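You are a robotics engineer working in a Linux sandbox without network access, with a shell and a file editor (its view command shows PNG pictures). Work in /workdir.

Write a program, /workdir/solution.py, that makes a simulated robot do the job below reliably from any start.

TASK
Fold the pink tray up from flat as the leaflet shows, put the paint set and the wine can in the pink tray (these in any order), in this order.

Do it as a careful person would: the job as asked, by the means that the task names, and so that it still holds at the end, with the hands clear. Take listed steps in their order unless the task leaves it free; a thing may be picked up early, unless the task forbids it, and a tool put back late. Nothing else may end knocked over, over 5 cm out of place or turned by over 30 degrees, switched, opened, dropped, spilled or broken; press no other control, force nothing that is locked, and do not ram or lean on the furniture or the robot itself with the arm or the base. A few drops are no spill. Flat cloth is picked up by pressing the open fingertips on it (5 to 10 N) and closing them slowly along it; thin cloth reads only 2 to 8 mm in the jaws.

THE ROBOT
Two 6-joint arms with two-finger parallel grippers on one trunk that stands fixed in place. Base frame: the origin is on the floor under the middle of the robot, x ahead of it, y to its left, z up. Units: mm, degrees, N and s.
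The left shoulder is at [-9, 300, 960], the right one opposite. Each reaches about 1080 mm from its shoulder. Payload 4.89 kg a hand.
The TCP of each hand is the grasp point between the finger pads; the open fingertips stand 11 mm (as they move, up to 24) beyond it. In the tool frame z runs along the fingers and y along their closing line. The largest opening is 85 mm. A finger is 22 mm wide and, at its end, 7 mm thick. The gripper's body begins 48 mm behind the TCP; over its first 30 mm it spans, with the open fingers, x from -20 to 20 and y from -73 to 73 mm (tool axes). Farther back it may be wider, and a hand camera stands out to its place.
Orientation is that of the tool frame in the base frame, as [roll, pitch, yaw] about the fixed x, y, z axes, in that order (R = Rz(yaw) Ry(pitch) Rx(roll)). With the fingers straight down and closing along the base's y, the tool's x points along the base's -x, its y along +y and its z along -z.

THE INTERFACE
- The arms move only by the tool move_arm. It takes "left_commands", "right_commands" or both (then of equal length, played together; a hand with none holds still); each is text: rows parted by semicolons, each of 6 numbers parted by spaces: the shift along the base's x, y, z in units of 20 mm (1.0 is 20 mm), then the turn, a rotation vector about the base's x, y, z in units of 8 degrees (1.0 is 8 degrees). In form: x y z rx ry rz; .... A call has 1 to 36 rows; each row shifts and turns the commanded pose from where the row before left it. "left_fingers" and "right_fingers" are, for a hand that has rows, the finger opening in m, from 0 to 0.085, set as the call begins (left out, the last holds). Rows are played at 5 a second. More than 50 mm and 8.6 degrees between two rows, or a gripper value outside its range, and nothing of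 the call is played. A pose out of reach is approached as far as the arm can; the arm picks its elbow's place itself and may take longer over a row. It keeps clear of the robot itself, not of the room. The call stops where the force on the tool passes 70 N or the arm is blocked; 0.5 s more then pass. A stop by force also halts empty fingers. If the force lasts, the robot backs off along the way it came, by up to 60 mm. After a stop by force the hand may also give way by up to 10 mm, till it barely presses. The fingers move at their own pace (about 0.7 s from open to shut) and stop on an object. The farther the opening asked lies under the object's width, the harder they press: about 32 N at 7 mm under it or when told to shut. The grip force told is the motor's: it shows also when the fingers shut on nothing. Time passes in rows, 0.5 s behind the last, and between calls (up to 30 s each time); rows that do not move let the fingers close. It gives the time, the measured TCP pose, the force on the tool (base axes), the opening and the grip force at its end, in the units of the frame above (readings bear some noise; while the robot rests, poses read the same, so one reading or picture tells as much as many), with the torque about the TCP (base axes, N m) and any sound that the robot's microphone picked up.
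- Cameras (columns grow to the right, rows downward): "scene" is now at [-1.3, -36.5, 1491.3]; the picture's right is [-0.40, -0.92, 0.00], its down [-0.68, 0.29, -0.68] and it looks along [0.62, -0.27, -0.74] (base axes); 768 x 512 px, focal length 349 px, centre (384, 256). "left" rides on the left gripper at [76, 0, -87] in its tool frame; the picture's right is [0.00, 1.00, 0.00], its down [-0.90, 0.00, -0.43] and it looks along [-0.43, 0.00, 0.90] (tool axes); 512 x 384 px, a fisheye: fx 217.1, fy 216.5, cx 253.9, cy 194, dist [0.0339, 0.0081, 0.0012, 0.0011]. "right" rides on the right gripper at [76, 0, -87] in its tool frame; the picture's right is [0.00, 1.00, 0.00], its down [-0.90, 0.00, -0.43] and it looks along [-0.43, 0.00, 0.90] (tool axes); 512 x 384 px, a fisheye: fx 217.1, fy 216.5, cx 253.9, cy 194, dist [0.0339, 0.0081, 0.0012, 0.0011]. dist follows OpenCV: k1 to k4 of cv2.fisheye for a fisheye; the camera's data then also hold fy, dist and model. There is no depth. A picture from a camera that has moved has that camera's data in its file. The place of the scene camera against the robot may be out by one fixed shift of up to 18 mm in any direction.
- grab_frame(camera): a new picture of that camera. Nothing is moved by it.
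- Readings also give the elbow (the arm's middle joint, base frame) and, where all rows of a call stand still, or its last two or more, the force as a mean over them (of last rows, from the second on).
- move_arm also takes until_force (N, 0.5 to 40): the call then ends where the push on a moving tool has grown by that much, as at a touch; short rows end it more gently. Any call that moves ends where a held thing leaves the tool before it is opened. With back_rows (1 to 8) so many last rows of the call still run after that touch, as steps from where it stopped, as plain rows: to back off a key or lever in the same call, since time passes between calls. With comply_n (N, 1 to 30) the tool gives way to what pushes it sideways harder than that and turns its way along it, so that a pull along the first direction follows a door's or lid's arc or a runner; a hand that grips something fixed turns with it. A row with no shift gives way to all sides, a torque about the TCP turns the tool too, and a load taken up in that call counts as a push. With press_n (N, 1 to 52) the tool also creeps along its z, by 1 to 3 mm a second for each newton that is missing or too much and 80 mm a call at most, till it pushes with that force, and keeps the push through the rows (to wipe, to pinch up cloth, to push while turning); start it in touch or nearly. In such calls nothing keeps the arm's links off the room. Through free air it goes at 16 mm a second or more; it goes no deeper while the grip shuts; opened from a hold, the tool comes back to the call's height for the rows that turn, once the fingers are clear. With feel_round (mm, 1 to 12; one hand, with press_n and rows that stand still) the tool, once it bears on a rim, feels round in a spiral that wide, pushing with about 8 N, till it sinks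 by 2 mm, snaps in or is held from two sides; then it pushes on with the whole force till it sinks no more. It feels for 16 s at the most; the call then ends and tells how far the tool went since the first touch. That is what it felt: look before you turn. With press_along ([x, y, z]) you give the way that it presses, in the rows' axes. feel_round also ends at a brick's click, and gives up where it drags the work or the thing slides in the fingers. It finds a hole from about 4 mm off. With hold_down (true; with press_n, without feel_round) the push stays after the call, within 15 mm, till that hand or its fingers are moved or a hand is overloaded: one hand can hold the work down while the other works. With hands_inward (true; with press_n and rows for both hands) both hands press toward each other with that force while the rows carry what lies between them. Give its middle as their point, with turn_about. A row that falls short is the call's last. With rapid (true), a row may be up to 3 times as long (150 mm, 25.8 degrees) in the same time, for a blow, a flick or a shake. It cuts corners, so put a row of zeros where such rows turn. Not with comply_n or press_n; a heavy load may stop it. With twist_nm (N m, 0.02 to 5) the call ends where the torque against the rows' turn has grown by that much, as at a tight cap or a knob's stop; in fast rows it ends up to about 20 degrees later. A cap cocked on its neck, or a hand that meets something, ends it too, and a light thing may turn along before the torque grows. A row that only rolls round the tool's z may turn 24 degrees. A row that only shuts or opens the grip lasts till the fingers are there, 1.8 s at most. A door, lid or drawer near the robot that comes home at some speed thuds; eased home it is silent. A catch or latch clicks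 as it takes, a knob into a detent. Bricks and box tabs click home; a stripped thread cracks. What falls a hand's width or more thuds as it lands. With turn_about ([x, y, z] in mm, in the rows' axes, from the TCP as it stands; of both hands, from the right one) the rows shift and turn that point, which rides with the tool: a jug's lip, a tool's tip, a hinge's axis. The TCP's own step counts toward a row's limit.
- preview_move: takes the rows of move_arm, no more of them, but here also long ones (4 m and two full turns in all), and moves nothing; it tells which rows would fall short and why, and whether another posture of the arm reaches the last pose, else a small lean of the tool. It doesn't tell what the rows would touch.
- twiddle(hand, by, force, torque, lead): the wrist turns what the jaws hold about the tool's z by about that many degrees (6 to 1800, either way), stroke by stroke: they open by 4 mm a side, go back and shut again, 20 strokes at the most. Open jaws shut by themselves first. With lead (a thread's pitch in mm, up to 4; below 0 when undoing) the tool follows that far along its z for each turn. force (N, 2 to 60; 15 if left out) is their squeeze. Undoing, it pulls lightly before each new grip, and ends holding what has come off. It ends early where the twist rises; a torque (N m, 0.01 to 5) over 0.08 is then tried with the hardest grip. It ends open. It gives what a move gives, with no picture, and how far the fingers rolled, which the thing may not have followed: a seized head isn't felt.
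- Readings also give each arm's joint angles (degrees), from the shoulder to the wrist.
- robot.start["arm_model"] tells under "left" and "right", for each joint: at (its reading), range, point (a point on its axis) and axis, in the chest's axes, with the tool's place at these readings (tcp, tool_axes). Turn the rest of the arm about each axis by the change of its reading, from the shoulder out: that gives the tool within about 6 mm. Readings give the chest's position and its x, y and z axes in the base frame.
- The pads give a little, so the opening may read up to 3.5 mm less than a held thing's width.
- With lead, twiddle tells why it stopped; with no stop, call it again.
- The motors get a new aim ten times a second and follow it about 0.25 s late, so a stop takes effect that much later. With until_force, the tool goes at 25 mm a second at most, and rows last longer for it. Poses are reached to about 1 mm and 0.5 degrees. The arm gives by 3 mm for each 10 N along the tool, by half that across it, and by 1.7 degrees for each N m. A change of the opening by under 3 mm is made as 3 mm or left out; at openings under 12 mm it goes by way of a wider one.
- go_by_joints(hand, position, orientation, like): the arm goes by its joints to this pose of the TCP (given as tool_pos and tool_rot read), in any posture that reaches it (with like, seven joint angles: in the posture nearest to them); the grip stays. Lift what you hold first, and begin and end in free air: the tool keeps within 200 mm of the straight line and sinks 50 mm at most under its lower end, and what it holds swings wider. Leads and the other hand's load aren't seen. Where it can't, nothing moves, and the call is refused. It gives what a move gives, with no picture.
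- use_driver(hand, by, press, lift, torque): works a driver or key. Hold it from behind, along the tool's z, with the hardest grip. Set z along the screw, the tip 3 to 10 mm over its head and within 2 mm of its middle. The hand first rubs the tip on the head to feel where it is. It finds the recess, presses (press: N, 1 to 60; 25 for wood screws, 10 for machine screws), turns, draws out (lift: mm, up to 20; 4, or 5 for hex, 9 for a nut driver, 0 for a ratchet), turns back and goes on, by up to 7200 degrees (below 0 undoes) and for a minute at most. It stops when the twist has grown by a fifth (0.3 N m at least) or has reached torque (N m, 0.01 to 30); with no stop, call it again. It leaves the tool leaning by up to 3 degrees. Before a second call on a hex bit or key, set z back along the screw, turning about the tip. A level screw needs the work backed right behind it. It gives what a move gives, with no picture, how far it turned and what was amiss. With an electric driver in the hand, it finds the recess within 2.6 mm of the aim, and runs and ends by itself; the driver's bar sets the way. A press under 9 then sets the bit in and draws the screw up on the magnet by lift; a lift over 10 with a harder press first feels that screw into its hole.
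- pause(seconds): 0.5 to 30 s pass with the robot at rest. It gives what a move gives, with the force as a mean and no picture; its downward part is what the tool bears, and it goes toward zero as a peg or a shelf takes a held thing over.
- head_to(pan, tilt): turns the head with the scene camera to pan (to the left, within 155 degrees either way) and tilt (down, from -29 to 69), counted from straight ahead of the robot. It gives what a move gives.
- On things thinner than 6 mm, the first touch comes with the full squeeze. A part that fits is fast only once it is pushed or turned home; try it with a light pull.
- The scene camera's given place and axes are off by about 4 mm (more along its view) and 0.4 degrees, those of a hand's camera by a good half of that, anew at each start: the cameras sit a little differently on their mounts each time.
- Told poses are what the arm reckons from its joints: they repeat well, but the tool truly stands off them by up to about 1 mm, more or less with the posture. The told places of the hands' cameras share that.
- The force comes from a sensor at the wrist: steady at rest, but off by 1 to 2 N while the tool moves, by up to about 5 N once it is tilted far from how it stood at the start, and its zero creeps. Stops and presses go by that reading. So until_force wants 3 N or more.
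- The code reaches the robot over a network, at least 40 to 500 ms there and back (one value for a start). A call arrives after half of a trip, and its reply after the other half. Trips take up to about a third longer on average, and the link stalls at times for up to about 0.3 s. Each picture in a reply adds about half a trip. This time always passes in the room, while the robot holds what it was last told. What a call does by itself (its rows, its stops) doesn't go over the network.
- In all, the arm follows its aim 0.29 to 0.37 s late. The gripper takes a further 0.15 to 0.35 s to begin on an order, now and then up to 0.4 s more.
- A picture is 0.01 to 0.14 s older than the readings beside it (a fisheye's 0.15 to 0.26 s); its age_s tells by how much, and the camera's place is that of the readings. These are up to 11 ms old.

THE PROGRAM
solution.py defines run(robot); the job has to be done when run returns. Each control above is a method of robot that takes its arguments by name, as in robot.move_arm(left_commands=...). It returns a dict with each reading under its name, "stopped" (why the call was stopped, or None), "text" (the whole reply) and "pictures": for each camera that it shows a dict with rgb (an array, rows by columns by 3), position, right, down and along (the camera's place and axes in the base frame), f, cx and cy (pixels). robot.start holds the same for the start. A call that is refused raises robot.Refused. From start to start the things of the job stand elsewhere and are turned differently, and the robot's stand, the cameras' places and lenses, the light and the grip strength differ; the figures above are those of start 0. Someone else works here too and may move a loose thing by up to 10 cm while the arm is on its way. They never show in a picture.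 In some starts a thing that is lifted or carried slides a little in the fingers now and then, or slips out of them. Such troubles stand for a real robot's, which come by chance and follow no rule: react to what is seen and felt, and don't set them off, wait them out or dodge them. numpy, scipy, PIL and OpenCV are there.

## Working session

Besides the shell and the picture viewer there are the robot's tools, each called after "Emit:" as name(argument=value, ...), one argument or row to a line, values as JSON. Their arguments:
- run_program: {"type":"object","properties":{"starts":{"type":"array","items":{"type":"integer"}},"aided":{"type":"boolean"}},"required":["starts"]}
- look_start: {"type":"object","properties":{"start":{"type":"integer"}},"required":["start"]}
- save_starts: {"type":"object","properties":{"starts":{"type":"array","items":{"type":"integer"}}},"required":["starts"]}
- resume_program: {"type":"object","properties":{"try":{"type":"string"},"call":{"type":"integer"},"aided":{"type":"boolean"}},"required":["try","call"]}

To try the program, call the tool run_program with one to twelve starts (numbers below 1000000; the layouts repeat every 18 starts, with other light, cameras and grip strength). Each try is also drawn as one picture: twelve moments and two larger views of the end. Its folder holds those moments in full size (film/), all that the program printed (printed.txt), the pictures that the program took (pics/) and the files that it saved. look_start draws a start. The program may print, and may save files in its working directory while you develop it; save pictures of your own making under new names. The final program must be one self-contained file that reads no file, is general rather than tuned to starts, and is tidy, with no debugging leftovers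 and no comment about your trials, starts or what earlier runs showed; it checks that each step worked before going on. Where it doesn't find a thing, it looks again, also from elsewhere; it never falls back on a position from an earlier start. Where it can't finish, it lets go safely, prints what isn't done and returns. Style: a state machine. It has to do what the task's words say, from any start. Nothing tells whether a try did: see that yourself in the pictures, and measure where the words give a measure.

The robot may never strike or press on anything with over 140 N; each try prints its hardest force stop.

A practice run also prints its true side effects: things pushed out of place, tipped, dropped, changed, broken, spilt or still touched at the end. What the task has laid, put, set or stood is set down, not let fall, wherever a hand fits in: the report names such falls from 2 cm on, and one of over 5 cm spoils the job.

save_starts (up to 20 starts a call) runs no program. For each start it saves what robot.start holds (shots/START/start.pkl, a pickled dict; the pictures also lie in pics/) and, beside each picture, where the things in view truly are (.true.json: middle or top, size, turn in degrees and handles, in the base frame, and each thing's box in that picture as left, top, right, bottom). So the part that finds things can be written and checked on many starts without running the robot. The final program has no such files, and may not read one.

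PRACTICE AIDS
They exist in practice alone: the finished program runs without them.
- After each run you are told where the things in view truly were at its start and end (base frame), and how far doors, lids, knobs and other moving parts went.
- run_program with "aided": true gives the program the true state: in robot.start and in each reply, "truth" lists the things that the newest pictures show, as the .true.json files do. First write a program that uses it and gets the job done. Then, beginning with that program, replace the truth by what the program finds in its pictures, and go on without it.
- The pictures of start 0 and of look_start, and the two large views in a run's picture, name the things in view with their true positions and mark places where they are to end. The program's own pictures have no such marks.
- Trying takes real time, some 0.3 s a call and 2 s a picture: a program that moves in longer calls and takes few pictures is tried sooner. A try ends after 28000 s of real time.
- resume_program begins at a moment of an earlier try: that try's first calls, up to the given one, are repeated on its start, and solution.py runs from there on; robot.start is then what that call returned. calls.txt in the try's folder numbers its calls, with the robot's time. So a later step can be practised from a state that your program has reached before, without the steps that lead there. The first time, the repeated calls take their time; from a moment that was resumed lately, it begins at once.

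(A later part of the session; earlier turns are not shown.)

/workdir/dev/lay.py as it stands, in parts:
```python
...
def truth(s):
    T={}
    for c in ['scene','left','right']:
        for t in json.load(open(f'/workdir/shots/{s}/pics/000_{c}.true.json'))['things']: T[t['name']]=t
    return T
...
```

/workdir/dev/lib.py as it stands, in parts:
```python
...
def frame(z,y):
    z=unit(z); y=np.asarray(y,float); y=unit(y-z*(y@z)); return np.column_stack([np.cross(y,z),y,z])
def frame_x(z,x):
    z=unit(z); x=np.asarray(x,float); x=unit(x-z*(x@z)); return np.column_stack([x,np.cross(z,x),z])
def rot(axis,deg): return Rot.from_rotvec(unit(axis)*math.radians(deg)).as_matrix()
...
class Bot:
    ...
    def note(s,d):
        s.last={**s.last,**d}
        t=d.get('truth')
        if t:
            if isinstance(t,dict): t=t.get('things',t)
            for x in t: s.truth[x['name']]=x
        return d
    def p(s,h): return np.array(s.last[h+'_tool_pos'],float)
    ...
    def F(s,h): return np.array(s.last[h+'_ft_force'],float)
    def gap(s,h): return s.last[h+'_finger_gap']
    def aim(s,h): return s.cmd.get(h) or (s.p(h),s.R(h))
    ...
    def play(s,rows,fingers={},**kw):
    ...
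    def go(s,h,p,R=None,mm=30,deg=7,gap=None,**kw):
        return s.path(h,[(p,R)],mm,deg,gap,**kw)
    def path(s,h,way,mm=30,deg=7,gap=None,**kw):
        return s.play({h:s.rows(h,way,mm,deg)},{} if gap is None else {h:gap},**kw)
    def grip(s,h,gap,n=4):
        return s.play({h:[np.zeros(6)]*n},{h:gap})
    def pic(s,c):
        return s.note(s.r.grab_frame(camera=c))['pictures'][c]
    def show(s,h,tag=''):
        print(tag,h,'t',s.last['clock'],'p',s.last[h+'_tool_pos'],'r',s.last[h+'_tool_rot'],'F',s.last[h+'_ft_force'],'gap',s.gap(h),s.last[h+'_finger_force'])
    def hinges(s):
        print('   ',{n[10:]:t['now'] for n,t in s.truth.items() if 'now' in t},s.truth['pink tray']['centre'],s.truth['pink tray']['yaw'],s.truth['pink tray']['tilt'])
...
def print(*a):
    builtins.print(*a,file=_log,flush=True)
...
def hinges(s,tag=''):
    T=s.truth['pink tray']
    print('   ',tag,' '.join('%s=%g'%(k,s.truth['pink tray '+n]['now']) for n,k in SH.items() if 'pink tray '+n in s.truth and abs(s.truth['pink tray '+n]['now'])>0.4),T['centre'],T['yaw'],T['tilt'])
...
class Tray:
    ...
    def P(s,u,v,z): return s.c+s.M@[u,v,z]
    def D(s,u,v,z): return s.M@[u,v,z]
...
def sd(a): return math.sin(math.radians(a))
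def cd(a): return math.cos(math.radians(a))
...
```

View /tmp/a.png

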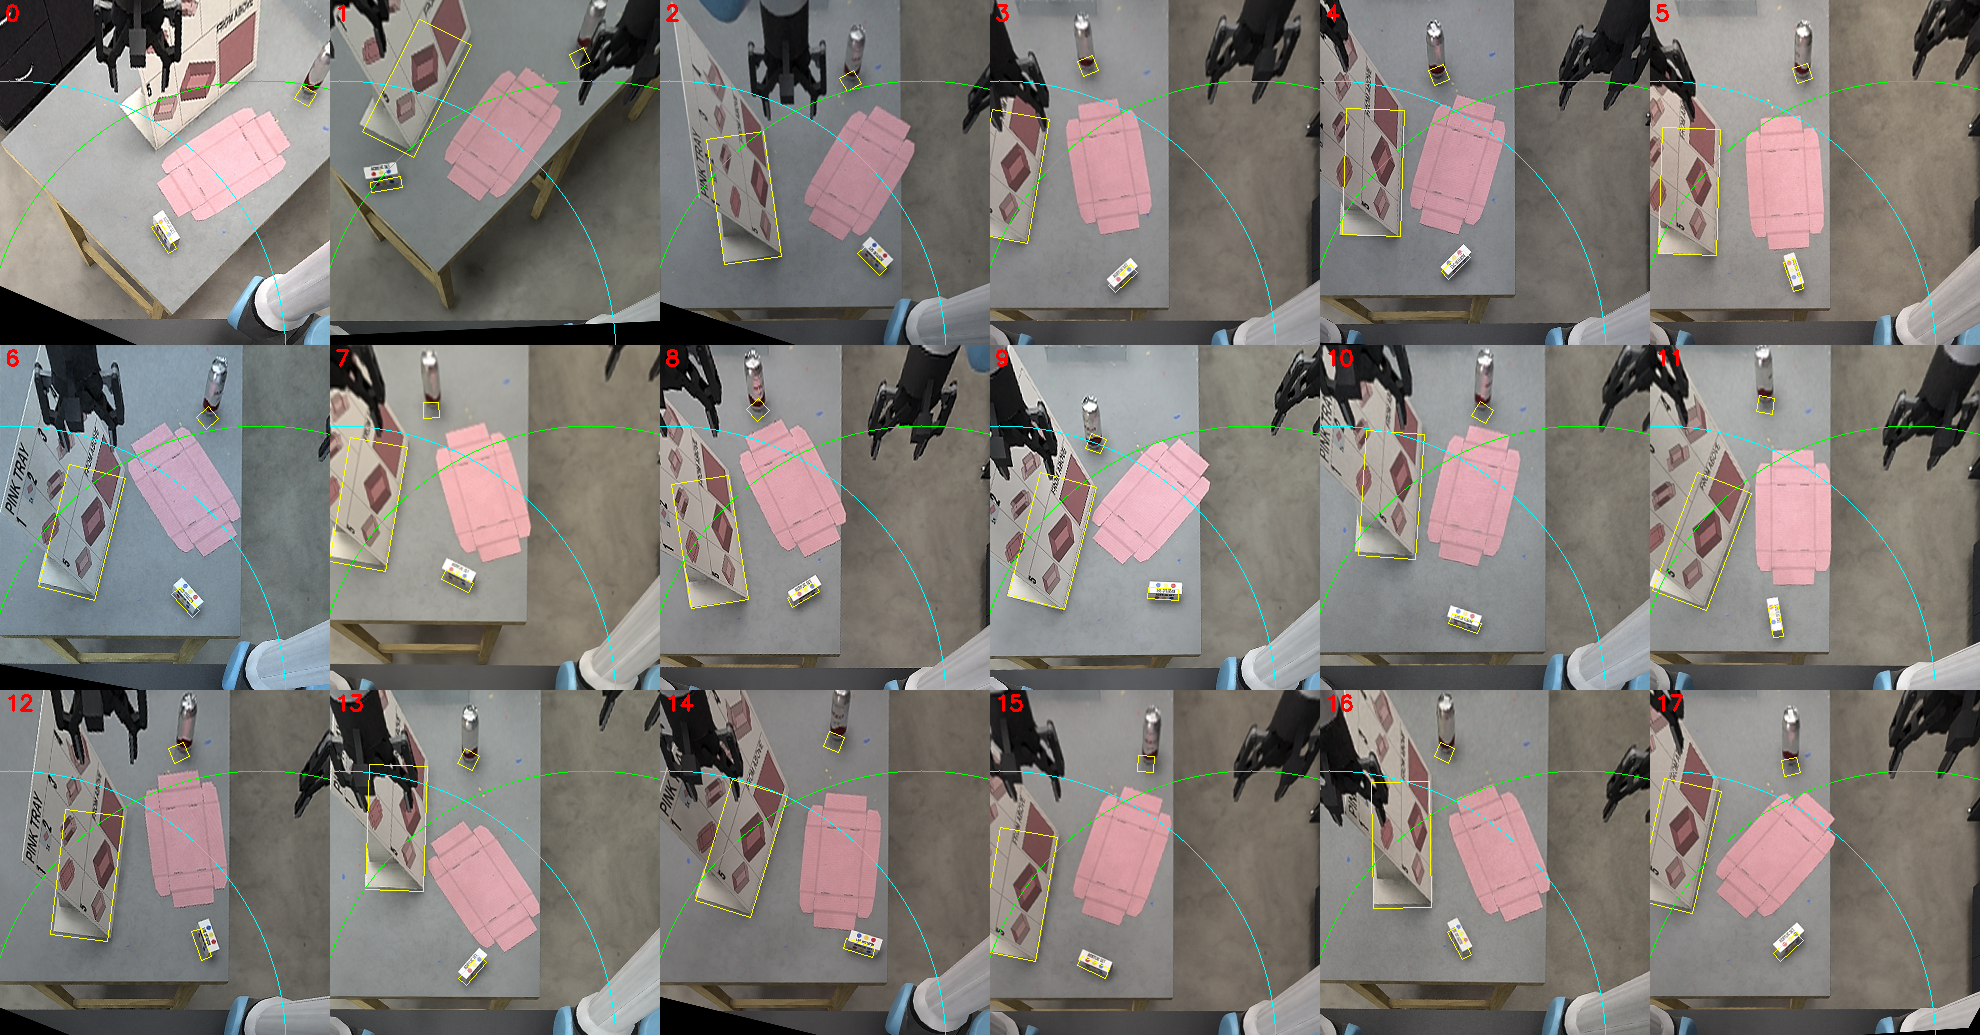

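```bash
cd /workdir/dev; cat >> lib.py <<'E'
def tip_len(gap): return np.interp(gap,[0,20,40,60,85],[24,23.3,21.3,17.8,11])
def slide(b,h,c0,c1,turn,ydir,F=12,gap=50):
    R=frame(-Z,ydir); z=741.5+tip_len(gap)
    b.go(h,[c0[0],c0[1],z+130],R,gap=gap,mm=45,deg=8)
    b.go(h,[c0[0],c0[1],z+6],R)
    b.go(h,[c0[0],c0[1],z-8],R,mm=2,until_force=4); b.show(h,'touch')
    b.play({h:[np.zeros(6)]*4},press_n=F)
    n=max(2,math.ceil(abs(turn)/6),math.ceil(np.linalg.norm(c1[:2]-c0[:2])/10))
    b.play({h:[np.r_[(c1[:2]-c0[:2])/n/20,0,0,0,turn/n/8]]*n},press_n=F); b.show(h,'slid'); b.hinges()
    b.go(h,b.p(h)+Z*130)
def hold(b,h,p,R,gap=40,F=25):
    z=741.5+tip_len(gap)
    b.go(h,[p[0],p[1],1100],R,gap=gap,mm=45,deg=8)
    b.go(h,[p[0],p[1],z+6],R)
    b.go(h,[p[0],p[1],z-8],R,mm=2,until_force=4)
    b.play({h:[np.zeros(6)]*5},press_n=F,hold_down=True,press_along=[0,0,-1]); b.show(h,'hold')
E
cat > e9.py <<'E'
def run(robot):
    b=Bot(robot); T=Tray(b)
    b.go('left',b.p('left')+[0,0,80])
    C=np.array([645,-70,740.])
    slide(b,'right',T.c,C,-3,T.u)
    b.go('right',[600,-260,860]); b.pic('scene'); T=Tray(b)
    hold(b,'left',T.c,frame_x(-Z,T.v))
    def loc(tag): print(tag,b.last['clock'],T.loc(b.p('right')+24*b.R('right')[:,2]),np.round(T.M.T@b.F('right'),1),'Bw',b.truth['pink tray back wall']['now'],b.truth['pink tray']['centre'],b.truth['pink tray']['tilt'])
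    zt=T.D(0,sd(45),-cd(45)); R=frame_x(zt,-T.u)
    tip=lambda v,z:(T.P(0,v,z)-24*zt,R)
    b.path('right',[tip(-150,40),tip(-145,-18),tip(-110,-18)],gap=0); loc('under')
    def arc(a,r=38):  # upper tip corner on the wall's underside
        return tip(-71-r*cd(a)-0.75*sd(a)-7*cd(45),0.75+r*sd(a)-0.75*cd(a)-7*sd(45))
    a0=-15
    for a1 in [30,60,90,105,115,125]:
        b.path('right',[arc(a) for a in np.arange(a0,a1+1,5)],mm=6); loc('arc%d'%a1)
        b.note(robot.pause(seconds=1)); loc('   held')
        a0=max(a1-40,-15)
        b.path('right',[arc(a) for a in np.arange(a1,a0-1,-5)],mm=6); loc('   free')
        b.note(robot.pause(seconds=5)); loc('   +5')
    b.note(robot.pause(seconds=30)); loc('   +30')
    b.note(robot.pause(seconds=30)); loc('   +30')
    b.pic('right'); b.pic('scene'); b.pic('left')
E
cat lib.py e9.py > ../solution.py
```

```text
(no output)
```

Emit:
run_program(
  starts=[5],
  aided=true,
)

```text
start 5: the program ran to its end; ended at 179 s after 43 calls; force stops 0; side effects: kit tray is still touched; kit tray back is still touched; picture: runs/011_start5/film.png
truly, at the start (base frame, mm): pink tray middle [637.0, 0.0, 741.0], turned -177.0 degrees; paint set middle [333.0, -28.0, 758.0], turned -162.0 degrees; pink tray inside top [637.0, -4.0, 742.0], turned -177.0 degrees; wine can middle [1004.0, -59.0, 787.0], turned -161.0 degrees; leaflet middle [612.0, 318.0, 873.0], turned -2.0 degrees; pink tray right front ear middle [491.0, 87.0, 741.0], turned to -0.0 degrees (shut 90.0, open 0.0); pink tray front wall middle [631.0, 97.0, 741.0], turned to -0.0 degrees (shut 90.0, open 0.0); pink tray back wall middle [643.0, -96.0, 741.0], turned to -0.0 degrees (shut 90.0, open 0.0); pink tray right outer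 wall middle [500.0, -8.0, 741.0], turned to 0.0 degrees (shut 90.0, open 0.0); pink tray right wall top middle [472.0, -10.0, 741.0], turned to -0.0 degrees (shut 90.0, open 0.0); pink tray right back ear middle [503.0, -103.0, 741.0], turned to -0.0 degrees (shut 90.0, open 0.0); pink tray left front ear middle [771.0, 104.0, 741.0], turned to -0.0 degrees (shut 90.0, open 0.0); pink tray right inner wall middle [444.0, -11.0, 741.0], turned to -0.0 degrees (shut 90.0, open 0.0); pink tray left back ear middle [783.0, -86.0, 741.0], turned to -0.0 degrees (shut 90.0, open 0.0); pink tray left outer wall middle [774.0, 9.0, 741.0], turned to 0.0 degrees (shut 90.0, open 0.0); pink tray left wall top middle [802.0, 10.0, 741.0], turned to -0.0 degrees (shut 90.0, open 0.0)
truly, at the end (base frame, mm): pink tray middle [644.0, -49.0, 741.0], turned -178.0 degrees; paint set middle [333.0, -28.0, 758.0], turned -162.0 degrees; pink tray inside top [644.0, -53.0, 742.0], turned -178.0 degrees; pink tray back wall middle [646.0, -124.0, 767.0], turned to 82.3 degrees (shut 90.0, open 0.0); pink tray front wall middle [642.0, 48.0, 741.0], turned to 0.0 degrees (shut 90.0, open 0.0); pink tray left outer wall middle [781.0, -45.0, 741.0], turned to 0.0 degrees (shut 90.0, open 0.0); pink tray right outer wall middle [507.0, -53.0, 741.0], turned to 0.0 degrees (shut 90.0, open 0.0); pink tray right back ear middle [506.0, -127.0, 765.0], turned to 0.2 degrees (shut 90.0, open 0.0); pink tray left back ear middle [786.0, -119.0, 765.0], turned to 0.2 degrees (shut 90.0, open 0.0); pink tray left wall top middle [810.0, -45.0, 741.0], turned to -0.0 degrees (shut 90.0, open 0.0); pink tray right wall top middle [479.0, -54.0, 741.0], turned to -0.0 degrees (shut 90.0, open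 0.0); pink tray left front ear middle [782.0, 50.0, 741.0], turned to 0.2 degrees (shut 90.0, open 0.0); pink tray right front ear middle [502.0, 42.0, 741.0], turned to 0.2 degrees (shut 90.0, open 0.0); pink tray left inner wall middle [837.0, -44.0, 741.0], turned to -0.0 degrees (shut 90.0, open 0.0); pink tray right inner wall middle [451.0, -55.0, 741.0], turned to -0.0 degrees (shut 90.0, open 0.0); leaflet middle [612.0, 318.0, 873.0], turned -2.0 degrees
truly, parts that move: pink tray right front ear turns from 90 (shut) to 0 (open) degrees: -0 at the start, -0 to 0.3 on the way, 0.2 at the end; pink tray front wall turns from 90 (shut) to 0 (open) degrees: -0 at the start, -0 to -0 on the way, 0 at the end; pink tray back wall turns from 90 (shut) to 0 (open) degrees: -0 at the start, -0 to 126.8 on the way, 82.3 at the end; pink tray right outer wall turns from 90 (shut) to 0 (open) degrees: 0 at the start, 0 to 0 on the way, 0 at the end; pink tray right wall top turns from 90 (shut) to 0 (open) degrees: -0 at the start, -0 to -0 on the way, -0 at the end; pink tray right back ear turns from 90 (shut) to 0 (open) degrees: -0 at the start, -0 to 0.3 on the way, 0.2 at the end; pink tray left front ear turns from 90 (shut) to 0 (open) degrees: -0 at the start, -0 to 0.2 on the way, 0.2 at the end; pink tray right inner wall turns from 90 (shut) to 0 (open) degrees: -0 at the start, -0 to -0 on the way, -0 at the end
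```

```bash
cd /workdir; grep -v STOP $(ls -d runs/* | tail -1)/log.txt
```

```text
touch right t 8.4 p [637.5, 0.0, 763.1] r [180.0, -0.1, 93.2] F [0.1, -0.4, 0.7] gap 50.4 0.1
slid right t 12.8 p [645.6, -68.8, 762.2] r [179.8, -0.4, 90.1] F [-1.0, 5.3, 10.9] gap 51.5 1.8
      [643.0, -48.0, 741.0] -178.0 0
hold left t 28.1 p [643.9, -49.0, 763.9] r [-179.9, -0.2, 92.1] F [-4.3, 4.4, 24.5] gap 42.1 6.5
under 32.8 [   0.2 -113.2  -23.3] [ 0.8 -4.3  2.8] Bw 4.8 [643.0, -49.0, 741.0] 0
arc30 35.8 [  -0.3 -110.8    8.5] [ 0.5 -1.   0.4] Bw 34.9 [643.0, -49.0, 741.0] 0
   held 37.6 [  -0.3 -110.9    8.5] [ 0.8 -1.   0.6] Bw 34.9 [643.0, -49.0, 741.0] 0
   free 40.4 [  -0.7 -115.3  -16.6] [ 0.7 -0.   3.7] Bw 16.1 [643.0, -49.0, 741.0] 0
   +5 46.1 [  -0.8 -115.3  -16.7] [1.1 0.2 3.8] Bw 16.1 [643.0, -49.0, 741.0] 0
arc60 50.1 [ -0.2 -98.   22.3] [ 0.5 -2.4  1.2] Bw 57.6 [644.0, -49.0, 741.0] 0
   held 52.0 [ -0.2 -98.   22.3] [ 1.2 -2.1  1.5] Bw 57.6 [644.0, -49.0, 741.0] 0
   free 54.8 [  -0.3 -113.5    3. ] [0.9 0.3 3.7] Bw 29.3 [644.0, -49.0, 741.0] 0
   +5 60.5 [  -0.4 -113.5    3. ] [0.6 0.1 3.9] Bw 29.3 [644.0, -49.0, 741.0] 0
arc90 64.5 [ -0.3 -79.1  29.5] [-0.8 -2.7  3.3] Bw 85.4 [644.0, -49.0, 741.0] 0
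   held 66.3 [ -0.2 -78.9  29.5] [-1.  -2.7  3.4] Bw 85.6 [644.0, -49.0, 741.0] 0
   free 69.1 [  -0.6 -103.    19.4] [ 0.7 -0.   3.2] Bw 50.4 [644.0, -49.0, 741.0] 0
   +5 74.9 [  -0.5 -103.1   19.5] [0.7 0.1 2.9] Bw 50.4 [644.0, -49.0, 741.0] 0
arc105 78.3 [ -0.1 -69.8  28.3] [ 0.5 -3.2  5.4] Bw 100.9 [644.0, -49.0, 741.0] 0
   held 80.2 [ -0.1 -69.7  28.2] [ 0.5 -2.9  5.4] Bw 101.3 [644.0, -49.0, 741.0] 0
   free 82.9 [ -0.8 -94.7  24.1] [0.3 0.1 3.8] Bw 62.9 [644.0, -49.0, 741.0] 0
   +5 88.7 [ -0.7 -94.7  24.1] [ 0.7 -0.6  3.5] Bw 62.9 [644.0, -49.0, 741.0] 0
arc115 91.9 [ -0.2 -62.9  26.1] [ 1.4 -2.9  5.5] Bw 114.0 [644.0, -49.0, 741.0] 0
   held 93.7 [ -0.1 -62.7  26.1] [ 1.2 -2.5  5.4] Bw 114.3 [644.0, -49.0, 741.0] 0
   free 96.5 [ -0.1 -88.4  27.1] [1.1 0.2 3.8] Bw 72.1 [644.0, -49.0, 741.0] 0
   +5 102.3 [ -0.1 -88.5  27. ] [ 1.3 -0.2  3.4] Bw 72.0 [644.0, -49.0, 741.0] 0
arc125 105.5 [ -0.3 -57.4  22.7] [ 0.5 -2.5  5.8] Bw 126.5 [644.0, -49.0, 741.0] 0
   held 107.3 [ -0.2 -57.3  22.6] [ 0.5 -2.5  5.7] Bw 126.8 [644.0, -49.0, 741.0] 0
   free 110.1 [  0.2 -81.4  28.7] [ 0.3 -0.1  3.7] Bw 82.4 [644.0, -49.0, 741.0] 0
   +5 115.9 [ -0.2 -81.5  28.2] [ 0.6 -0.4  3.5] Bw 82.1 [644.0, -49.0, 741.0] 0
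   +30 146.7 [ -0.1 -81.5  28.2] [ 1.4 -0.5  3.3] Bw 82.2 [644.0, -49.0, 741.0] 0
   +30 177.4 [ -0.1 -81.5  28.2] [ 0.9 -0.2  3.2] Bw 82.3 [644.0, -49.0, 741.0] 0
```

```bash
cd /workdir/dev; python3 -c "import mujoco" 2>&1 | tail -1; pip list 2>/dev/null | head -30 | tr '\n' ';' | tr -s ' '; cat >> lib.py <<'E'
def sync(b,h):
    p,R=b.aim(h)
    if np.linalg.norm(b.p(h)-p)>1.0: p=b.p(h)
    if Rot.from_matrix(b.R(h)@R.T).magnitude()>0.012: R=b.R(h)
    b.cmd[h]=(p,R)
def fly(b,h,way,gap=None):
    d=b.path(h,way,mm=45,deg=8,gap=gap); sync(b,h); return d
def support(R,n,rho=1.2):
    x,y,z=R.T@-n
    return 11*abs(x)+(7-rho)*abs(y)-rho*z+rho*math.hypot(y,z)
def touch_pose(hinge,d,n,r,R):
    return hinge+r*d+(0.75+support(R,n))*n-24*R[:,2],R
def face(T,out):
    "turn the tray frame by 180 so that -v (or +u) faces out"
    if -T.v@out<0: T.u,T.v=-T.u,-T.v; T.M=np.column_stack([T.u,T.v,Z])
    return T
def hold(b,h,p,R,gap=40,F=25):
    z=741.5+tip_len(gap)
    fly(b,h,[([p[0],p[1],980],R),([p[0],p[1],z+5],R)],gap=gap)
    b.go(h,[p[0],p[1],z-8],R,mm=3,until_force=4)
    b.play({h:[np.zeros(6)]*4},press_n=F,hold_down=True,press_along=[0,0,-1]); b.show(h,'hold')
def unhold(b,C):
    p=b.p('left'); fly(b,'left',[(p+Z*180,None),([C[0]-120,C[1]+230,1050],None)])
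def fold_wall(b,T,top=137,u=0):
    zt=T.D(0,sd(45),-cd(45)); R=frame_x(zt,-T.u if T.u[0]>0 else T.u)
    tip=lambda v,z:(T.P(u,v,z)-24*zt,R)
    fly(b,'right',[tip(-160,90),tip(-155,-15)],gap=0)
    arc=lambda a,r=38:touch_pose(T.P(u,-71,0.75),T.D(0,-cd(a),sd(a)),T.D(0,-sd(a),-cd(a)),r,R)
    b.path('right',[tip(-135,-15),tip(-116,-15)]+[arc(a) for a in np.linspace(0,top,15)],mm=10); b.hinges('top'); print(T.loc(b.p('right')),T.loc(b.aim('right')[0]))
    b.path('right',[arc(a) for a in np.linspace(top,75,6)]+[tip(-110,60)],mm=12); b.hinges('rest')
def turn(b,T,g,ydir,C,ang,lift=0):
    R=frame(-Z,ydir); p=T.P(*g,48)
    fly(b,'right',[(b.p('right')+Z*60,None),(p+Z*70,R),(p,R)],gap=30)
    b.grip('right',0,4); b.show('right','grip'); b.hinges()
    way=[(C*k+T.c*(1-k)+rot(Z,ang*k)@(p-T.c)+Z*lift,rot(Z,ang*k)@R) for k in np.linspace(0,1,int(abs(ang)/7.5)+2)]
    b.path('right',way,mm=20,deg=8); b.show('right','turned'); b.hinges()
    b.grip('right',30,4); b.hinges('open')
    fly(b,'right',[(b.p('right')+Z*80,None)]); b.hinges('off')
def fold_ear(b,T,su,sv,R,top=137,z=12):
    def arc(a,r=38):
        return touch_pose(T.P(su*108.3,sv*71,z),T.D(su*cd(a),-sv*sd(a),0),T.D(su*sd(a),sv*cd(a),0),r,R)
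    p,_=arc(-20)
    fly(b,'right',[(p+Z*65,R)],gap=0)
    b.path('right',[(p,R)],mm=25)
    b.path('right',[arc(a) for a in np.linspace(0,top,13)],mm=12); b.hinges('top'); b.show('right')
    w=[arc(a) for a in np.linspace(top,70,6)]
    b.path('right',w+[(w[-1][0]+Z*65,R)],mm=20); b.hinges('rest')
E
cat > e10.py <<'E'
import time
def run(robot):
    b=Bot(robot); T=Tray(b); out=np.array([0,-1.,0]); t0=time.time()
    C=np.array([645,-70,740.])
    fly(b,'left',[([C[0]-120,C[1]+230,1050],None)],gap=40)
    slide(b,'right',T.c,C,0,T.v,F=25,gap=40)
    fly(b,'right',[([600,-260,860],None)]); b.pic('scene'); T=face(Tray(b),out)
    RL=frame_x(-Z,[0,1,0])
    hold(b,'left',T.c,RL)
    fold_wall(b,T); unhold(b,C); print('real',time.time()-t0,b.last['clock'])
    T=face(Tray(b),out)
    turn(b,T,(0,-71),T.v,C,177)
    fly(b,'right',[([600,-260,900],frame(-Z,[0,1,0]))]); b.pic('scene'); T=face(Tray(b),out)
    hold(b,'left',T.c,RL)
    fold_wall(b,T); print('real',time.time()-t0,b.last['clock'])
    b.pic('left');b.pic('scene')
E
cat lib.py e10.py > ../solution.py
```

```text
(no output)
```

Emit:
run_program(
  starts=[5],
  aided=true,
)

```text
start 5: the program ran to its end; ended at 67 s after 31 calls; force stops 1, the hardest at 70 N; side effects: kit tray is still touched; picture: runs/012_start5/film.png
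truly, at the start (base frame, mm): pink tray middle [637.0, 0.0, 741.0], turned -177.0 degrees; paint set middle [333.0, -28.0, 758.0], turned -162.0 degrees; pink tray inside top [637.0, -4.0, 742.0], turned -177.0 degrees; wine can middle [1004.0, -59.0, 787.0], turned -161.0 degrees; leaflet middle [612.0, 318.0, 873.0], turned -2.0 degrees; pink tray right front ear middle [491.0, 87.0, 741.0], turned to -0.0 degrees (shut 90.0, open 0.0); pink tray front wall middle [631.0, 97.0, 741.0], turned to -0.0 degrees (shut 90.0, open 0.0); pink tray back wall middle [643.0, -96.0, 741.0], turned to -0.0 degrees (shut 90.0, open 0.0); pink tray right outer wall middle [500.0, -8.0, 741.0], turned to 0.0 degrees (shut 90.0, open 0.0); pink tray right wall top middle [472.0, -10.0, 741.0], turned to -0.0 degrees (shut 90.0, open 0.0); pink tray right back ear middle [503.0, -103.0, 741.0], turned to -0.0 degrees (shut 90.0, open 0.0); pink tray left front ear middle [771.0, 104.0, 741.0], turned to -0.0 degrees (shut 90.0, open 0.0); pink tray right inner wall middle [444.0, -11.0, 741.0], turned to -0.0 degrees (shut 90.0, open 0.0); pink tray left back ear middle [783.0, -86.0, 741.0], turned to -0.0 degrees (shut 90.0, open 0.0); pink tray left outer wall middle [774.0, 9.0, 741.0], turned to 0.0 degrees (shut 90.0, open 0.0); pink tray left wall top middle [802.0, 10.0, 741.0], turned to -0.0 degrees (shut 90.0, open 0.0)
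truly, at the end (base frame, mm): pink tray middle [643.0, -26.0, 741.0], turned -176.0 degrees; paint set middle [333.0, -28.0, 758.0], turned -162.0 degrees; pink tray inside top [643.0, -30.0, 742.0], turned -176.0 degrees; pink tray back wall middle [649.0, -123.0, 741.0], turned to 0.0 degrees (shut 90.0, open 0.0); pink tray front wall middle [637.0, 71.0, 741.0], turned to 0.3 degrees (shut 90.0, open 0.0); pink tray left outer wall middle [780.0, -17.0, 741.0], turned to 0.4 degrees (shut 90.0, open 0.0); pink tray right outer wall middle [506.0, -35.0, 741.0], turned to 0.2 degrees (shut 90.0, open 0.0); pink tray left back ear middle [789.0, -112.0, 741.0], turned to 0.3 degrees (shut 90.0, open 0.0); pink tray right back ear middle [510.0, -131.0, 741.0], turned to 0.3 degrees (shut 90.0, open 0.0); pink tray left wall top middle [808.0, -15.0, 741.0], turned to -0.0 degrees (shut 90.0, open 0.0); pink tray right wall top middle [478.0, -37.0, 741.0], turned to -0.0 degrees (shut 90.0, open 0.0); pink tray left front ear middle [777.0, 78.0, 741.0], turned to 0.3 degrees (shut 90.0, open 0.0); pink tray right front ear middle [497.0, 60.0, 741.0], turned to 0.3 degrees (shut 90.0, open 0.0); pink tray left inner wall middle [836.0, -14.0, 742.0], turned to -0.0 degrees (shut 90.0, open 0.0); pink tray right inner wall middle [450.0, -39.0, 741.0], turned to -0.0 degrees (shut 90.0, open 0.0); leaflet middle [612.0, 318.0, 873.0], turned -2.0 degrees
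truly, parts that move: pink tray right front ear turns from 90 (shut) to 0 (open) degrees: -0 at the start, -0 to 0.3 on the way, 0.3 at the end; pink tray front wall turns from 90 (shut) to 0 (open) degrees: -0 at the start, -0 to 0.4 on the way, 0.3 at the end; pink tray back wall turns from 90 (shut) to 0 (open) degrees: -0 at the start, -0 to 0.5 on the way, 0 at the end; pink tray right outer wall turns from 90 (shut) to 0 (open) degrees: 0 at the start, 0 to 0.2 on the way, 0.2 at the end; pink tray right wall top turns from 90 (shut) to 0 (open) degrees: -0 at the start, -0 to -0 on the way, -0 at the end; pink tray right back ear turns from 90 (shut) to 0 (open) degrees: -0 at the start, -0 to 0.3 on the way, 0.3 at the end; pink tray left front ear turns from 90 (shut) to 0 (open) degrees: -0 at the start, -0 to 0.3 on the way, 0.3 at the end; pink tray right inner wall turns from 90 (shut) to 0 (open) degrees: -0 at the start, -0 to -0 on the way, -0 at the end
```

```bash
cd /workdir; cat $(ls -d runs/* | tail -1)/log.txt
```

```text
   STOP stopped in row 5 (right hand): the force on the tool changed by as muc
touch right t 8.5 p [636.9, 0.7, 764.6] r [-179.9, 0.0, -177.0] F [0.0, -0.4, 1.7] gap 40.0 0.1
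   STOP stopped in row 8 (right hand): the force on the tool passed its limit 
slid right t 12.7 p [644.7, -50.0, 764.4] r [178.7, 0.1, -176.8] F [-1.7, 0.9, 3.4] gap 40.3 0.2
     Bw=0.5 [643.0, -26.0, 741.0] -176.0 0
   STOP stopped in row 4 (left hand): the force on the tool changed by as much
hold left t 24.9 p [643.8, -26.2, 763.9] r [-179.8, -0.2, 89.9] F [-5.7, 4.7, 24.6] gap 42.1 6.9
    top  [643.0, -26.0, 741.0] -176.0 0
[ -0.3 -60.7  44.2] [  0.  -60.8  44.3]
    rest  [643.0, -26.0, 741.0] -176.0 0
   STOP stopped in row 3 (left hand): the held thing left the tool; the comman
real 60.09433364868164 36.7
grip right t 41.5 p [653.1, -109.0, 871.9] r [171.8, 1.3, -176.6] F [1.8, -38.1, 24.1] gap 0.0 32.1
      [643.0, -26.0, 741.0] -176.0 0
turned right t 42.7 p [653.4, -108.8, 870.2] r [171.8, 1.2, -176.5] F [1.9, -37.7, 27.0] gap 0.0 32.4
      [643.0, -26.0, 741.0] -176.0 0
    open  [643.0, -26.0, 741.0] -176.0 0
    off  [643.0, -26.0, 741.0] -176.0 0
   STOP stopped in row 4 (left hand): the force on the tool changed by as much
hold left t 55.6 p [643.5, -25.8, 763.7] r [-179.9, -0.2, 89.9] F [-2.9, 3.1, 24.7] gap 41.6 5.5
    top  [643.0, -26.0, 741.0] -176.0 0
[  0.3 -60.7  44.4] [  0.  -60.8  44.3]
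    rest  [643.0, -26.0, 741.0] -176.0 0
real 103.97490167617798 66.3
```

```bash
cd /workdir/dev; python3 - <<'E'
s=open('lib.py').read()
s=s.replace("""    d=b.path(h,way,mm=45,deg=8,gap=gap); sync(b,h); return d""","""    d=b.path(h,way,mm=45,deg=8,gap=gap)
    if d['stopped'] and 'held thing' in d['stopped']: d=b.path(h,way,mm=45,deg=8,gap=gap)
    elif d['stopped']: raise SystemExit
    sync(b,h); return d""")
open('lib.py','w').write(s)
E
cat > e11.py <<'E'
def run(robot):
    b=Bot(robot); T=Tray(b)
    fly(b,'left',[([520,200,1050],None)],gap=0)
    def drag(name,R,gap,F,d,turn=0,n=6):
        T=Tray(b); c0=T.c.copy(); y0=b.truth['pink tray']['yaw']; p=T.c+Z*(1.5+tip_len(gap))
        fly(b,'right',[(p+Z*25,R),(p+Z*4,R)],gap=gap)
        b.go('right',p-Z*8,R,mm=3,until_force=4)
        b.play({'right':[np.zeros(6)]*2+[np.r_[np.array(d)/n/20,0,0,turn/n/8]]*n},press_n=F)
        print(name,F,d,turn,'->',Tray(b).c-c0,b.truth['pink tray']['yaw']-y0,b.F('right'),b.gap('right'))
        fly(b,'right',[(b.p('right')+Z*25,None)])
    R=frame(-Z,T.u)
    fly(b,'right',[(T.c+Z*100,R)],gap=0)
    drag('closed',R,0,6,[0,-40,0])
    drag('closed',R,0,14,[0,40,0])
    drag('open',R,85,6,[0,-40,0])
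    drag('open',R,85,14,[0,40,0])
    drag('open',R,85,8,[0,0,0],20)
    drag('g20',R,20,6,[0,-40,0])
    drag('g60',R,60,6,[0,40,0],0,2)
    drag('g60',R,60,6,[0,0,0],-20)
    T=Tray(b); c0=T.c.copy(); R=frame(-Z,T.u); p=T.P(0,142,11)
    fly(b,'right',[(p+Z*25,R),(p+Z*4,R)],gap=85)
    b.go('right',p-Z*8,R,mm=3,until_force=4)
    b.play({'right':[np.r_[-T.v*68/8/20,0,0,0]]*8},press_n=3); print('push',Tray(b).c-c0,b.F('right')); b.hinges()
    fly(b,'right',[(b.p('right')+Z*50,None)])
E
cat lib.py e11.py > ../solution.py
```

```text
(no output)
```

Emit:
run_program(
  starts=[5],
  aided=true,
)

```text
start 5: the program ran to its end; ended at 67 s after 39 calls; force stops 0; side effects: none; picture: runs/013_start5/film.png
truly, at the start (base frame, mm): pink tray middle [637.0, 0.0, 741.0], turned -177.0 degrees; paint set middle [333.0, -28.0, 758.0], turned -162.0 degrees; pink tray inside top [637.0, -4.0, 742.0], turned -177.0 degrees; wine can middle [1004.0, -59.0, 787.0], turned -161.0 degrees; leaflet middle [612.0, 318.0, 873.0], turned -2.0 degrees; pink tray right front ear middle [491.0, 87.0, 741.0], turned to -0.0 degrees (shut 90.0, open 0.0); pink tray front wall middle [631.0, 97.0, 741.0], turned to -0.0 degrees (shut 90.0, open 0.0); pink tray back wall middle [643.0, -96.0, 741.0], turned to -0.0 degrees (shut 90.0, open 0.0); pink tray right outer wall middle [500.0, -8.0, 741.0], turned to 0.0 degrees (shut 90.0, open 0.0); pink tray right wall top middle [472.0, -10.0, 741.0], turned to -0.0 degrees (shut 90.0, open 0.0); pink tray right back ear middle [503.0, -103.0, 741.0], turned to -0.0 degrees (shut 90.0, open 0.0); pink tray left front ear middle [771.0, 104.0, 741.0], turned to -0.0 degrees (shut 90.0, open 0.0); pink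 tray right inner wall middle [444.0, -11.0, 741.0], turned to -0.0 degrees (shut 90.0, open 0.0); pink tray left back ear middle [783.0, -86.0, 741.0], turned to -0.0 degrees (shut 90.0, open 0.0); pink tray left outer wall middle [774.0, 9.0, 741.0], turned to 0.0 degrees (shut 90.0, open 0.0); pink tray left wall top middle [802.0, 10.0, 741.0], turned to -0.0 degrees (shut 90.0, open 0.0)
truly, at the end (base frame, mm): pink tray middle [649.0, -65.0, 741.0], turned -176.0 degrees; paint set middle [333.0, -28.0, 758.0], turned -162.0 degrees; pink tray inside top [649.0, -69.0, 742.0], turned -176.0 degrees; wine can middle [1004.0, -59.0, 787.0], turned -161.0 degrees; pink tray front wall middle [642.0, 32.0, 741.0], turned to -0.0 degrees (shut 90.0, open 0.0); pink tray left front ear middle [782.0, 40.0, 741.0], turned to 0.2 degrees (shut 90.0, open 0.0); pink tray right front ear middle [502.0, 20.0, 741.0], turned to 0.3 degrees (shut 90.0, open 0.0); pink tray left outer wall middle [786.0, -55.0, 741.0], turned to 0.0 degrees (shut 90.0, open 0.0); pink tray right outer wall middle [512.0, -75.0, 741.0], turned to 0.1 degrees (shut 90.0, open 0.0); pink tray left wall top middle [814.0, -53.0, 741.0], turned to 0.0 degrees (shut 90.0, open 0.0); pink tray right wall top middle [484.0, -77.0, 741.0], turned to 0.0 degrees (shut 90.0, open 0.0); pink tray back wall middle [656.0, -162.0, 741.0], turned to 0.2 degrees (shut 90.0, open 0.0); pink tray left inner wall middle [842.0, -51.0, 741.0], turned to 0.0 degrees (shut 90.0, open 0.0); leaflet middle [612.0, 318.0, 873.0], turned -2.0 degrees; pink tray right inner wall middle [456.0, -79.0, 741.0], turned to 0.0 degrees (shut 90.0, open 0.0); pink tray left back ear middle [796.0, -151.0, 741.0], turned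 to 0.2 degrees (shut 90.0, open 0.0)
truly, parts that move: pink tray right front ear turns from 90 (shut) to 0 (open) degrees: -0 at the start, -0 to 0.3 on the way, 0.3 at the end; pink tray front wall turns from 90 (shut) to 0 (open) degrees: -0 at the start, -0 to 0.2 on the way, -0 at the end; pink tray back wall turns from 90 (shut) to 0 (open) degrees: -0 at the start, -0 to 0.2 on the way, 0.2 at the end; pink tray right outer wall turns from 90 (shut) to 0 (open) degrees: 0 at the start, 0 to 0.1 on the way, 0.1 at the end; pink tray right wall top turns from 90 (shut) to 0 (open) degrees: -0 at the start, -0 to -0 on the way, 0 at the end; pink tray right back ear turns from 90 (shut) to 0 (open) degrees: -0 at the start, -0 to 0.3 on the way, 0.3 at the end; pink tray left front ear turns from 90 (shut) to 0 (open) degrees: -0 at the start, -0 to 0.2 on the way, 0.2 at the end; pink tray right inner wall turns from 90 (shut) to 0 (open) degrees: -0 at the start, -0 to -0 on the way, 0 at the end
```

```bash
cd /workdir; grep -v 'changed by' $(ls -d runs/* | tail -1)/log.txt
```

```text
closed 6 [0, -40, 0] 0 -> [  1. -18.   0.] 1.0 [-0.4  3.1  7.2] 0.0
closed 14 [0, 40, 0] 0 -> [ 4. 21.  0.] 0.0 [ 0.  -5.9 12.9] 0.0
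open 6 [0, -40, 0] 0 -> [  1. -29.   0.] 0.0 [-0.1  3.3  6.6] 85.5
open 14 [0, 40, 0] 0 -> [ 2. 30.  0.] 0.0 [-0.1 -4.   8.1] 87.6
   STOP stopped in row 1 (right hand): the held thing left the tool; the comma
open 8 [0, 0, 0] 20 -> [0. 0. 0.] 0.0 [-1.3  0.2  8. ] 85.5
g20 6 [0, -40, 0] 0 -> [  0. -25.   0.] 1.0 [0.5 2.1 5.7] 19.5
g60 6 [0, 40, 0] 0 -> [ 0. 16.  0.] -1.0 [ 0.5 -2.2  4.8] 60.1
g60 6 [0, 0, 0] -20 -> [0. 0. 0.] 0.0 [-0.1 -1.2  6.1] 60.1
push [  4. -60.   0.] [-0.3  2.   3.2]
      [649.0, -64.0, 741.0] -176.0 0
```

```bash
cd /workdir/dev; cat >> lib.py <<'E'
def push(b,T,dist):
    R=frame(-Z,T.u); p=T.P(0,142,11)
    fly(b,'right',[(p+Z*120,R),(p+Z*4,R)],gap=85)
    b.go('right',p-Z*8,R,mm=3,until_force=4)
    b.play({'right':[np.r_[-T.v*(dist+8)/6/20,0,0,0]]*6},press_n=3); b.hinges('pushed')
    fly(b,'right',[(b.p('right')+T.v*3+Z*10,None),(b.p('right')+Z*80,None)])
E
python3 - <<'E'
s=open('e10.py').read()
s=s.replace("slide(b,'right',T.c,C,0,T.v,F=25,gap=40)","push(b,T,70)")
open('e10.py','w').write(s)
E
cat lib.py e10.py > ../solution.py
```

```text
(no output)
```

Emit:
run_program(
  starts=[5],
  aided=true,
)

```text
start 5: the program ran to its end; ended at 66 s after 33 calls; force stops 2, the hardest at 96 N; side effects: none; picture: runs/014_start5/film.png
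truly, at the start (base frame, mm): pink tray middle [637.0, 0.0, 741.0], turned -177.0 degrees; paint set middle [333.0, -28.0, 758.0], turned -162.0 degrees; pink tray inside top [637.0, -4.0, 742.0], turned -177.0 degrees; wine can middle [1004.0, -59.0, 787.0], turned -161.0 degrees; leaflet middle [612.0, 318.0, 873.0], turned -2.0 degrees; pink tray right front ear middle [491.0, 87.0, 741.0], turned to -0.0 degrees (shut 90.0, open 0.0); pink tray front wall middle [631.0, 97.0, 741.0], turned to -0.0 degrees (shut 90.0, open 0.0); pink tray back wall middle [643.0, -96.0, 741.0], turned to -0.0 degrees (shut 90.0, open 0.0); pink tray right outer wall middle [500.0, -8.0, 741.0], turned to 0.0 degrees (shut 90.0, open 0.0); pink tray right wall top middle [472.0, -10.0, 741.0], turned to -0.0 degrees (shut 90.0, open 0.0); pink tray right back ear middle [503.0, -103.0, 741.0], turned to -0.0 degrees (shut 90.0, open 0.0); pink tray left front ear middle [771.0, 104.0, 741.0], turned to -0.0 degrees (shut 90.0, open 0.0); pink tray right inner wall middle [444.0, -11.0, 741.0], turned to -0.0 degrees (shut 90.0, open 0.0); pink tray left back ear middle [783.0, -86.0, 741.0], turned to -0.0 degrees (shut 90.0, open 0.0); pink tray left outer wall middle [774.0, 9.0, 741.0], turned to 0.0 degrees (shut 90.0, open 0.0); pink tray left wall top middle [802.0, 10.0, 741.0], turned to -0.0 degrees (shut 90.0, open 0.0)
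truly, at the end (base frame, mm): pink tray middle [638.0, 1.0, 741.0], turned -176.0 degrees; paint set middle [333.0, -28.0, 758.0], turned -162.0 degrees; pink tray inside top [638.0, -3.0, 742.0], turned -176.0 degrees; wine can middle [1004.0, -59.0, 787.0], turned -161.0 degrees; pink tray back wall middle [644.0, -96.0, 741.0], turned to 0.0 degrees (shut 90.0, open 0.0); pink tray front wall middle [632.0, 98.0, 741.0], turned to 0.0 degrees (shut 90.0, open 0.0); pink tray right outer wall middle [501.0, -8.0, 741.0], turned to 0.0 degrees (shut 90.0, open 0.0); pink tray left outer wall middle [775.0, 9.0, 741.0], turned to 0.0 degrees (shut 90.0, open 0.0); pink tray right back ear middle [504.0, -103.0, 741.0], turned to 0.0 degrees (shut 90.0, open 0.0); pink tray left back ear middle [784.0, -86.0, 741.0], turned to 0.0 degrees (shut 90.0, open 0.0); pink tray right wall top middle [473.0, -9.0, 741.0], turned to -0.0 degrees (shut 90.0, open 0.0); pink tray left wall top middle [803.0, 11.0, 741.0], turned to -0.0 degrees (shut 90.0, open 0.0); pink tray right front ear middle [492.0, 88.0, 741.0], turned to 0.0 degrees (shut 90.0, open 0.0); pink tray left front ear middle [772.0, 105.0, 741.0], turned to 0.0 degrees (shut 90.0, open 0.0); pink tray right inner wall middle [445.0, -11.0, 741.0], turned to -0.0 degrees (shut 90.0, open 0.0); pink tray left inner wall middle [831.0, 13.0, 741.0], turned to -0.0 degrees (shut 90.0, open 0.0)
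truly, parts that move: pink tray right front ear turns from 90 (shut) to 0 (open) degrees: -0 at the start, -0 to -0 on the way, 0 at the end; pink tray front wall turns from 90 (shut) to 0 (open) degrees: -0 at the start, -0 to -0 on the way, 0 at the end; pink tray back wall turns from 90 (shut) to 0 (open) degrees: -0 at the start, -0 to -0 on the way, 0 at the end; pink tray right outer wall turns from 90 (shut) to 0 (open) degrees: 0 at the start, 0 to 0 on the way, 0 at the end; pink tray right wall top turns from 90 (shut) to 0 (open) degrees: -0 at the start, -0 to -0 on the way, -0 at the end; pink tray right back ear turns from 90 (shut) to 0 (open) degrees: -0 at the start, -0 to -0 on the way, 0 at the end; pink tray left front ear turns from 90 (shut) to 0 (open) degrees: -0 at the start, -0 to -0 on the way, 0 at the end; pink tray right inner wall turns from 90 (shut) to 0 (open) degrees: -0 at the start, -0 to -0 on the way, -0 at the end
```

```bash
cd /workdir; grep -v 'changed by' $(ls -d runs/* | tail -1)/log.txt
```

```text
    pushed  [637.0, 0.0, 741.0] -177.0 0
hold left t 22.2 p [637.7, 0.8, 763.6] r [-179.8, -0.1, 90.3] F [-3.4, 3.2, 25.1] gap 41.6 6.1
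   STOP stopped in row 6 (right hand): the force on the tool passed its limit 
    top  [637.0, 1.0, 741.0] -176.0 0
[   0.7 -170.     3.1] [   0.7 -170.     3.1]
   STOP stopped in row 5 (right hand): the force on the tool passed its limit 
    rest  [638.0, 1.0, 741.0] -176.0 0
real 47.34618854522705 33.6
grip right t 39.7 p [641.6, -67.7, 789.1] r [179.3, -0.1, -175.7] F [-0.2, -0.4, 0.5] gap 0.0 30.9
      [638.0, 1.0, 741.0] -176.0 0
turned right t 45.6 p [644.1, 1.0, 788.4] r [180.0, -0.2, 1.2] F [0.0, 0.0, 0.2] gap 0.0 30.5
      [638.0, 1.0, 741.0] -176.0 0
    open  [638.0, 1.0, 741.0] -176.0 0
    off  [638.0, 1.0, 741.0] -176.0 0
hold left t 58.8 p [594.5, 63.1, 982.9] r [-179.8, -0.1, 90.3] F [0.0, 0.1, 0.2] gap 40.0 0.0
    top  [638.0, 1.0, 741.0] -176.0 0
[ -0.3 -25.3 131.8] [  0.  -60.8  44.3]
    rest  [638.0, 1.0, 741.0] -176.0 0
real 84.03965640068054 64.8
```

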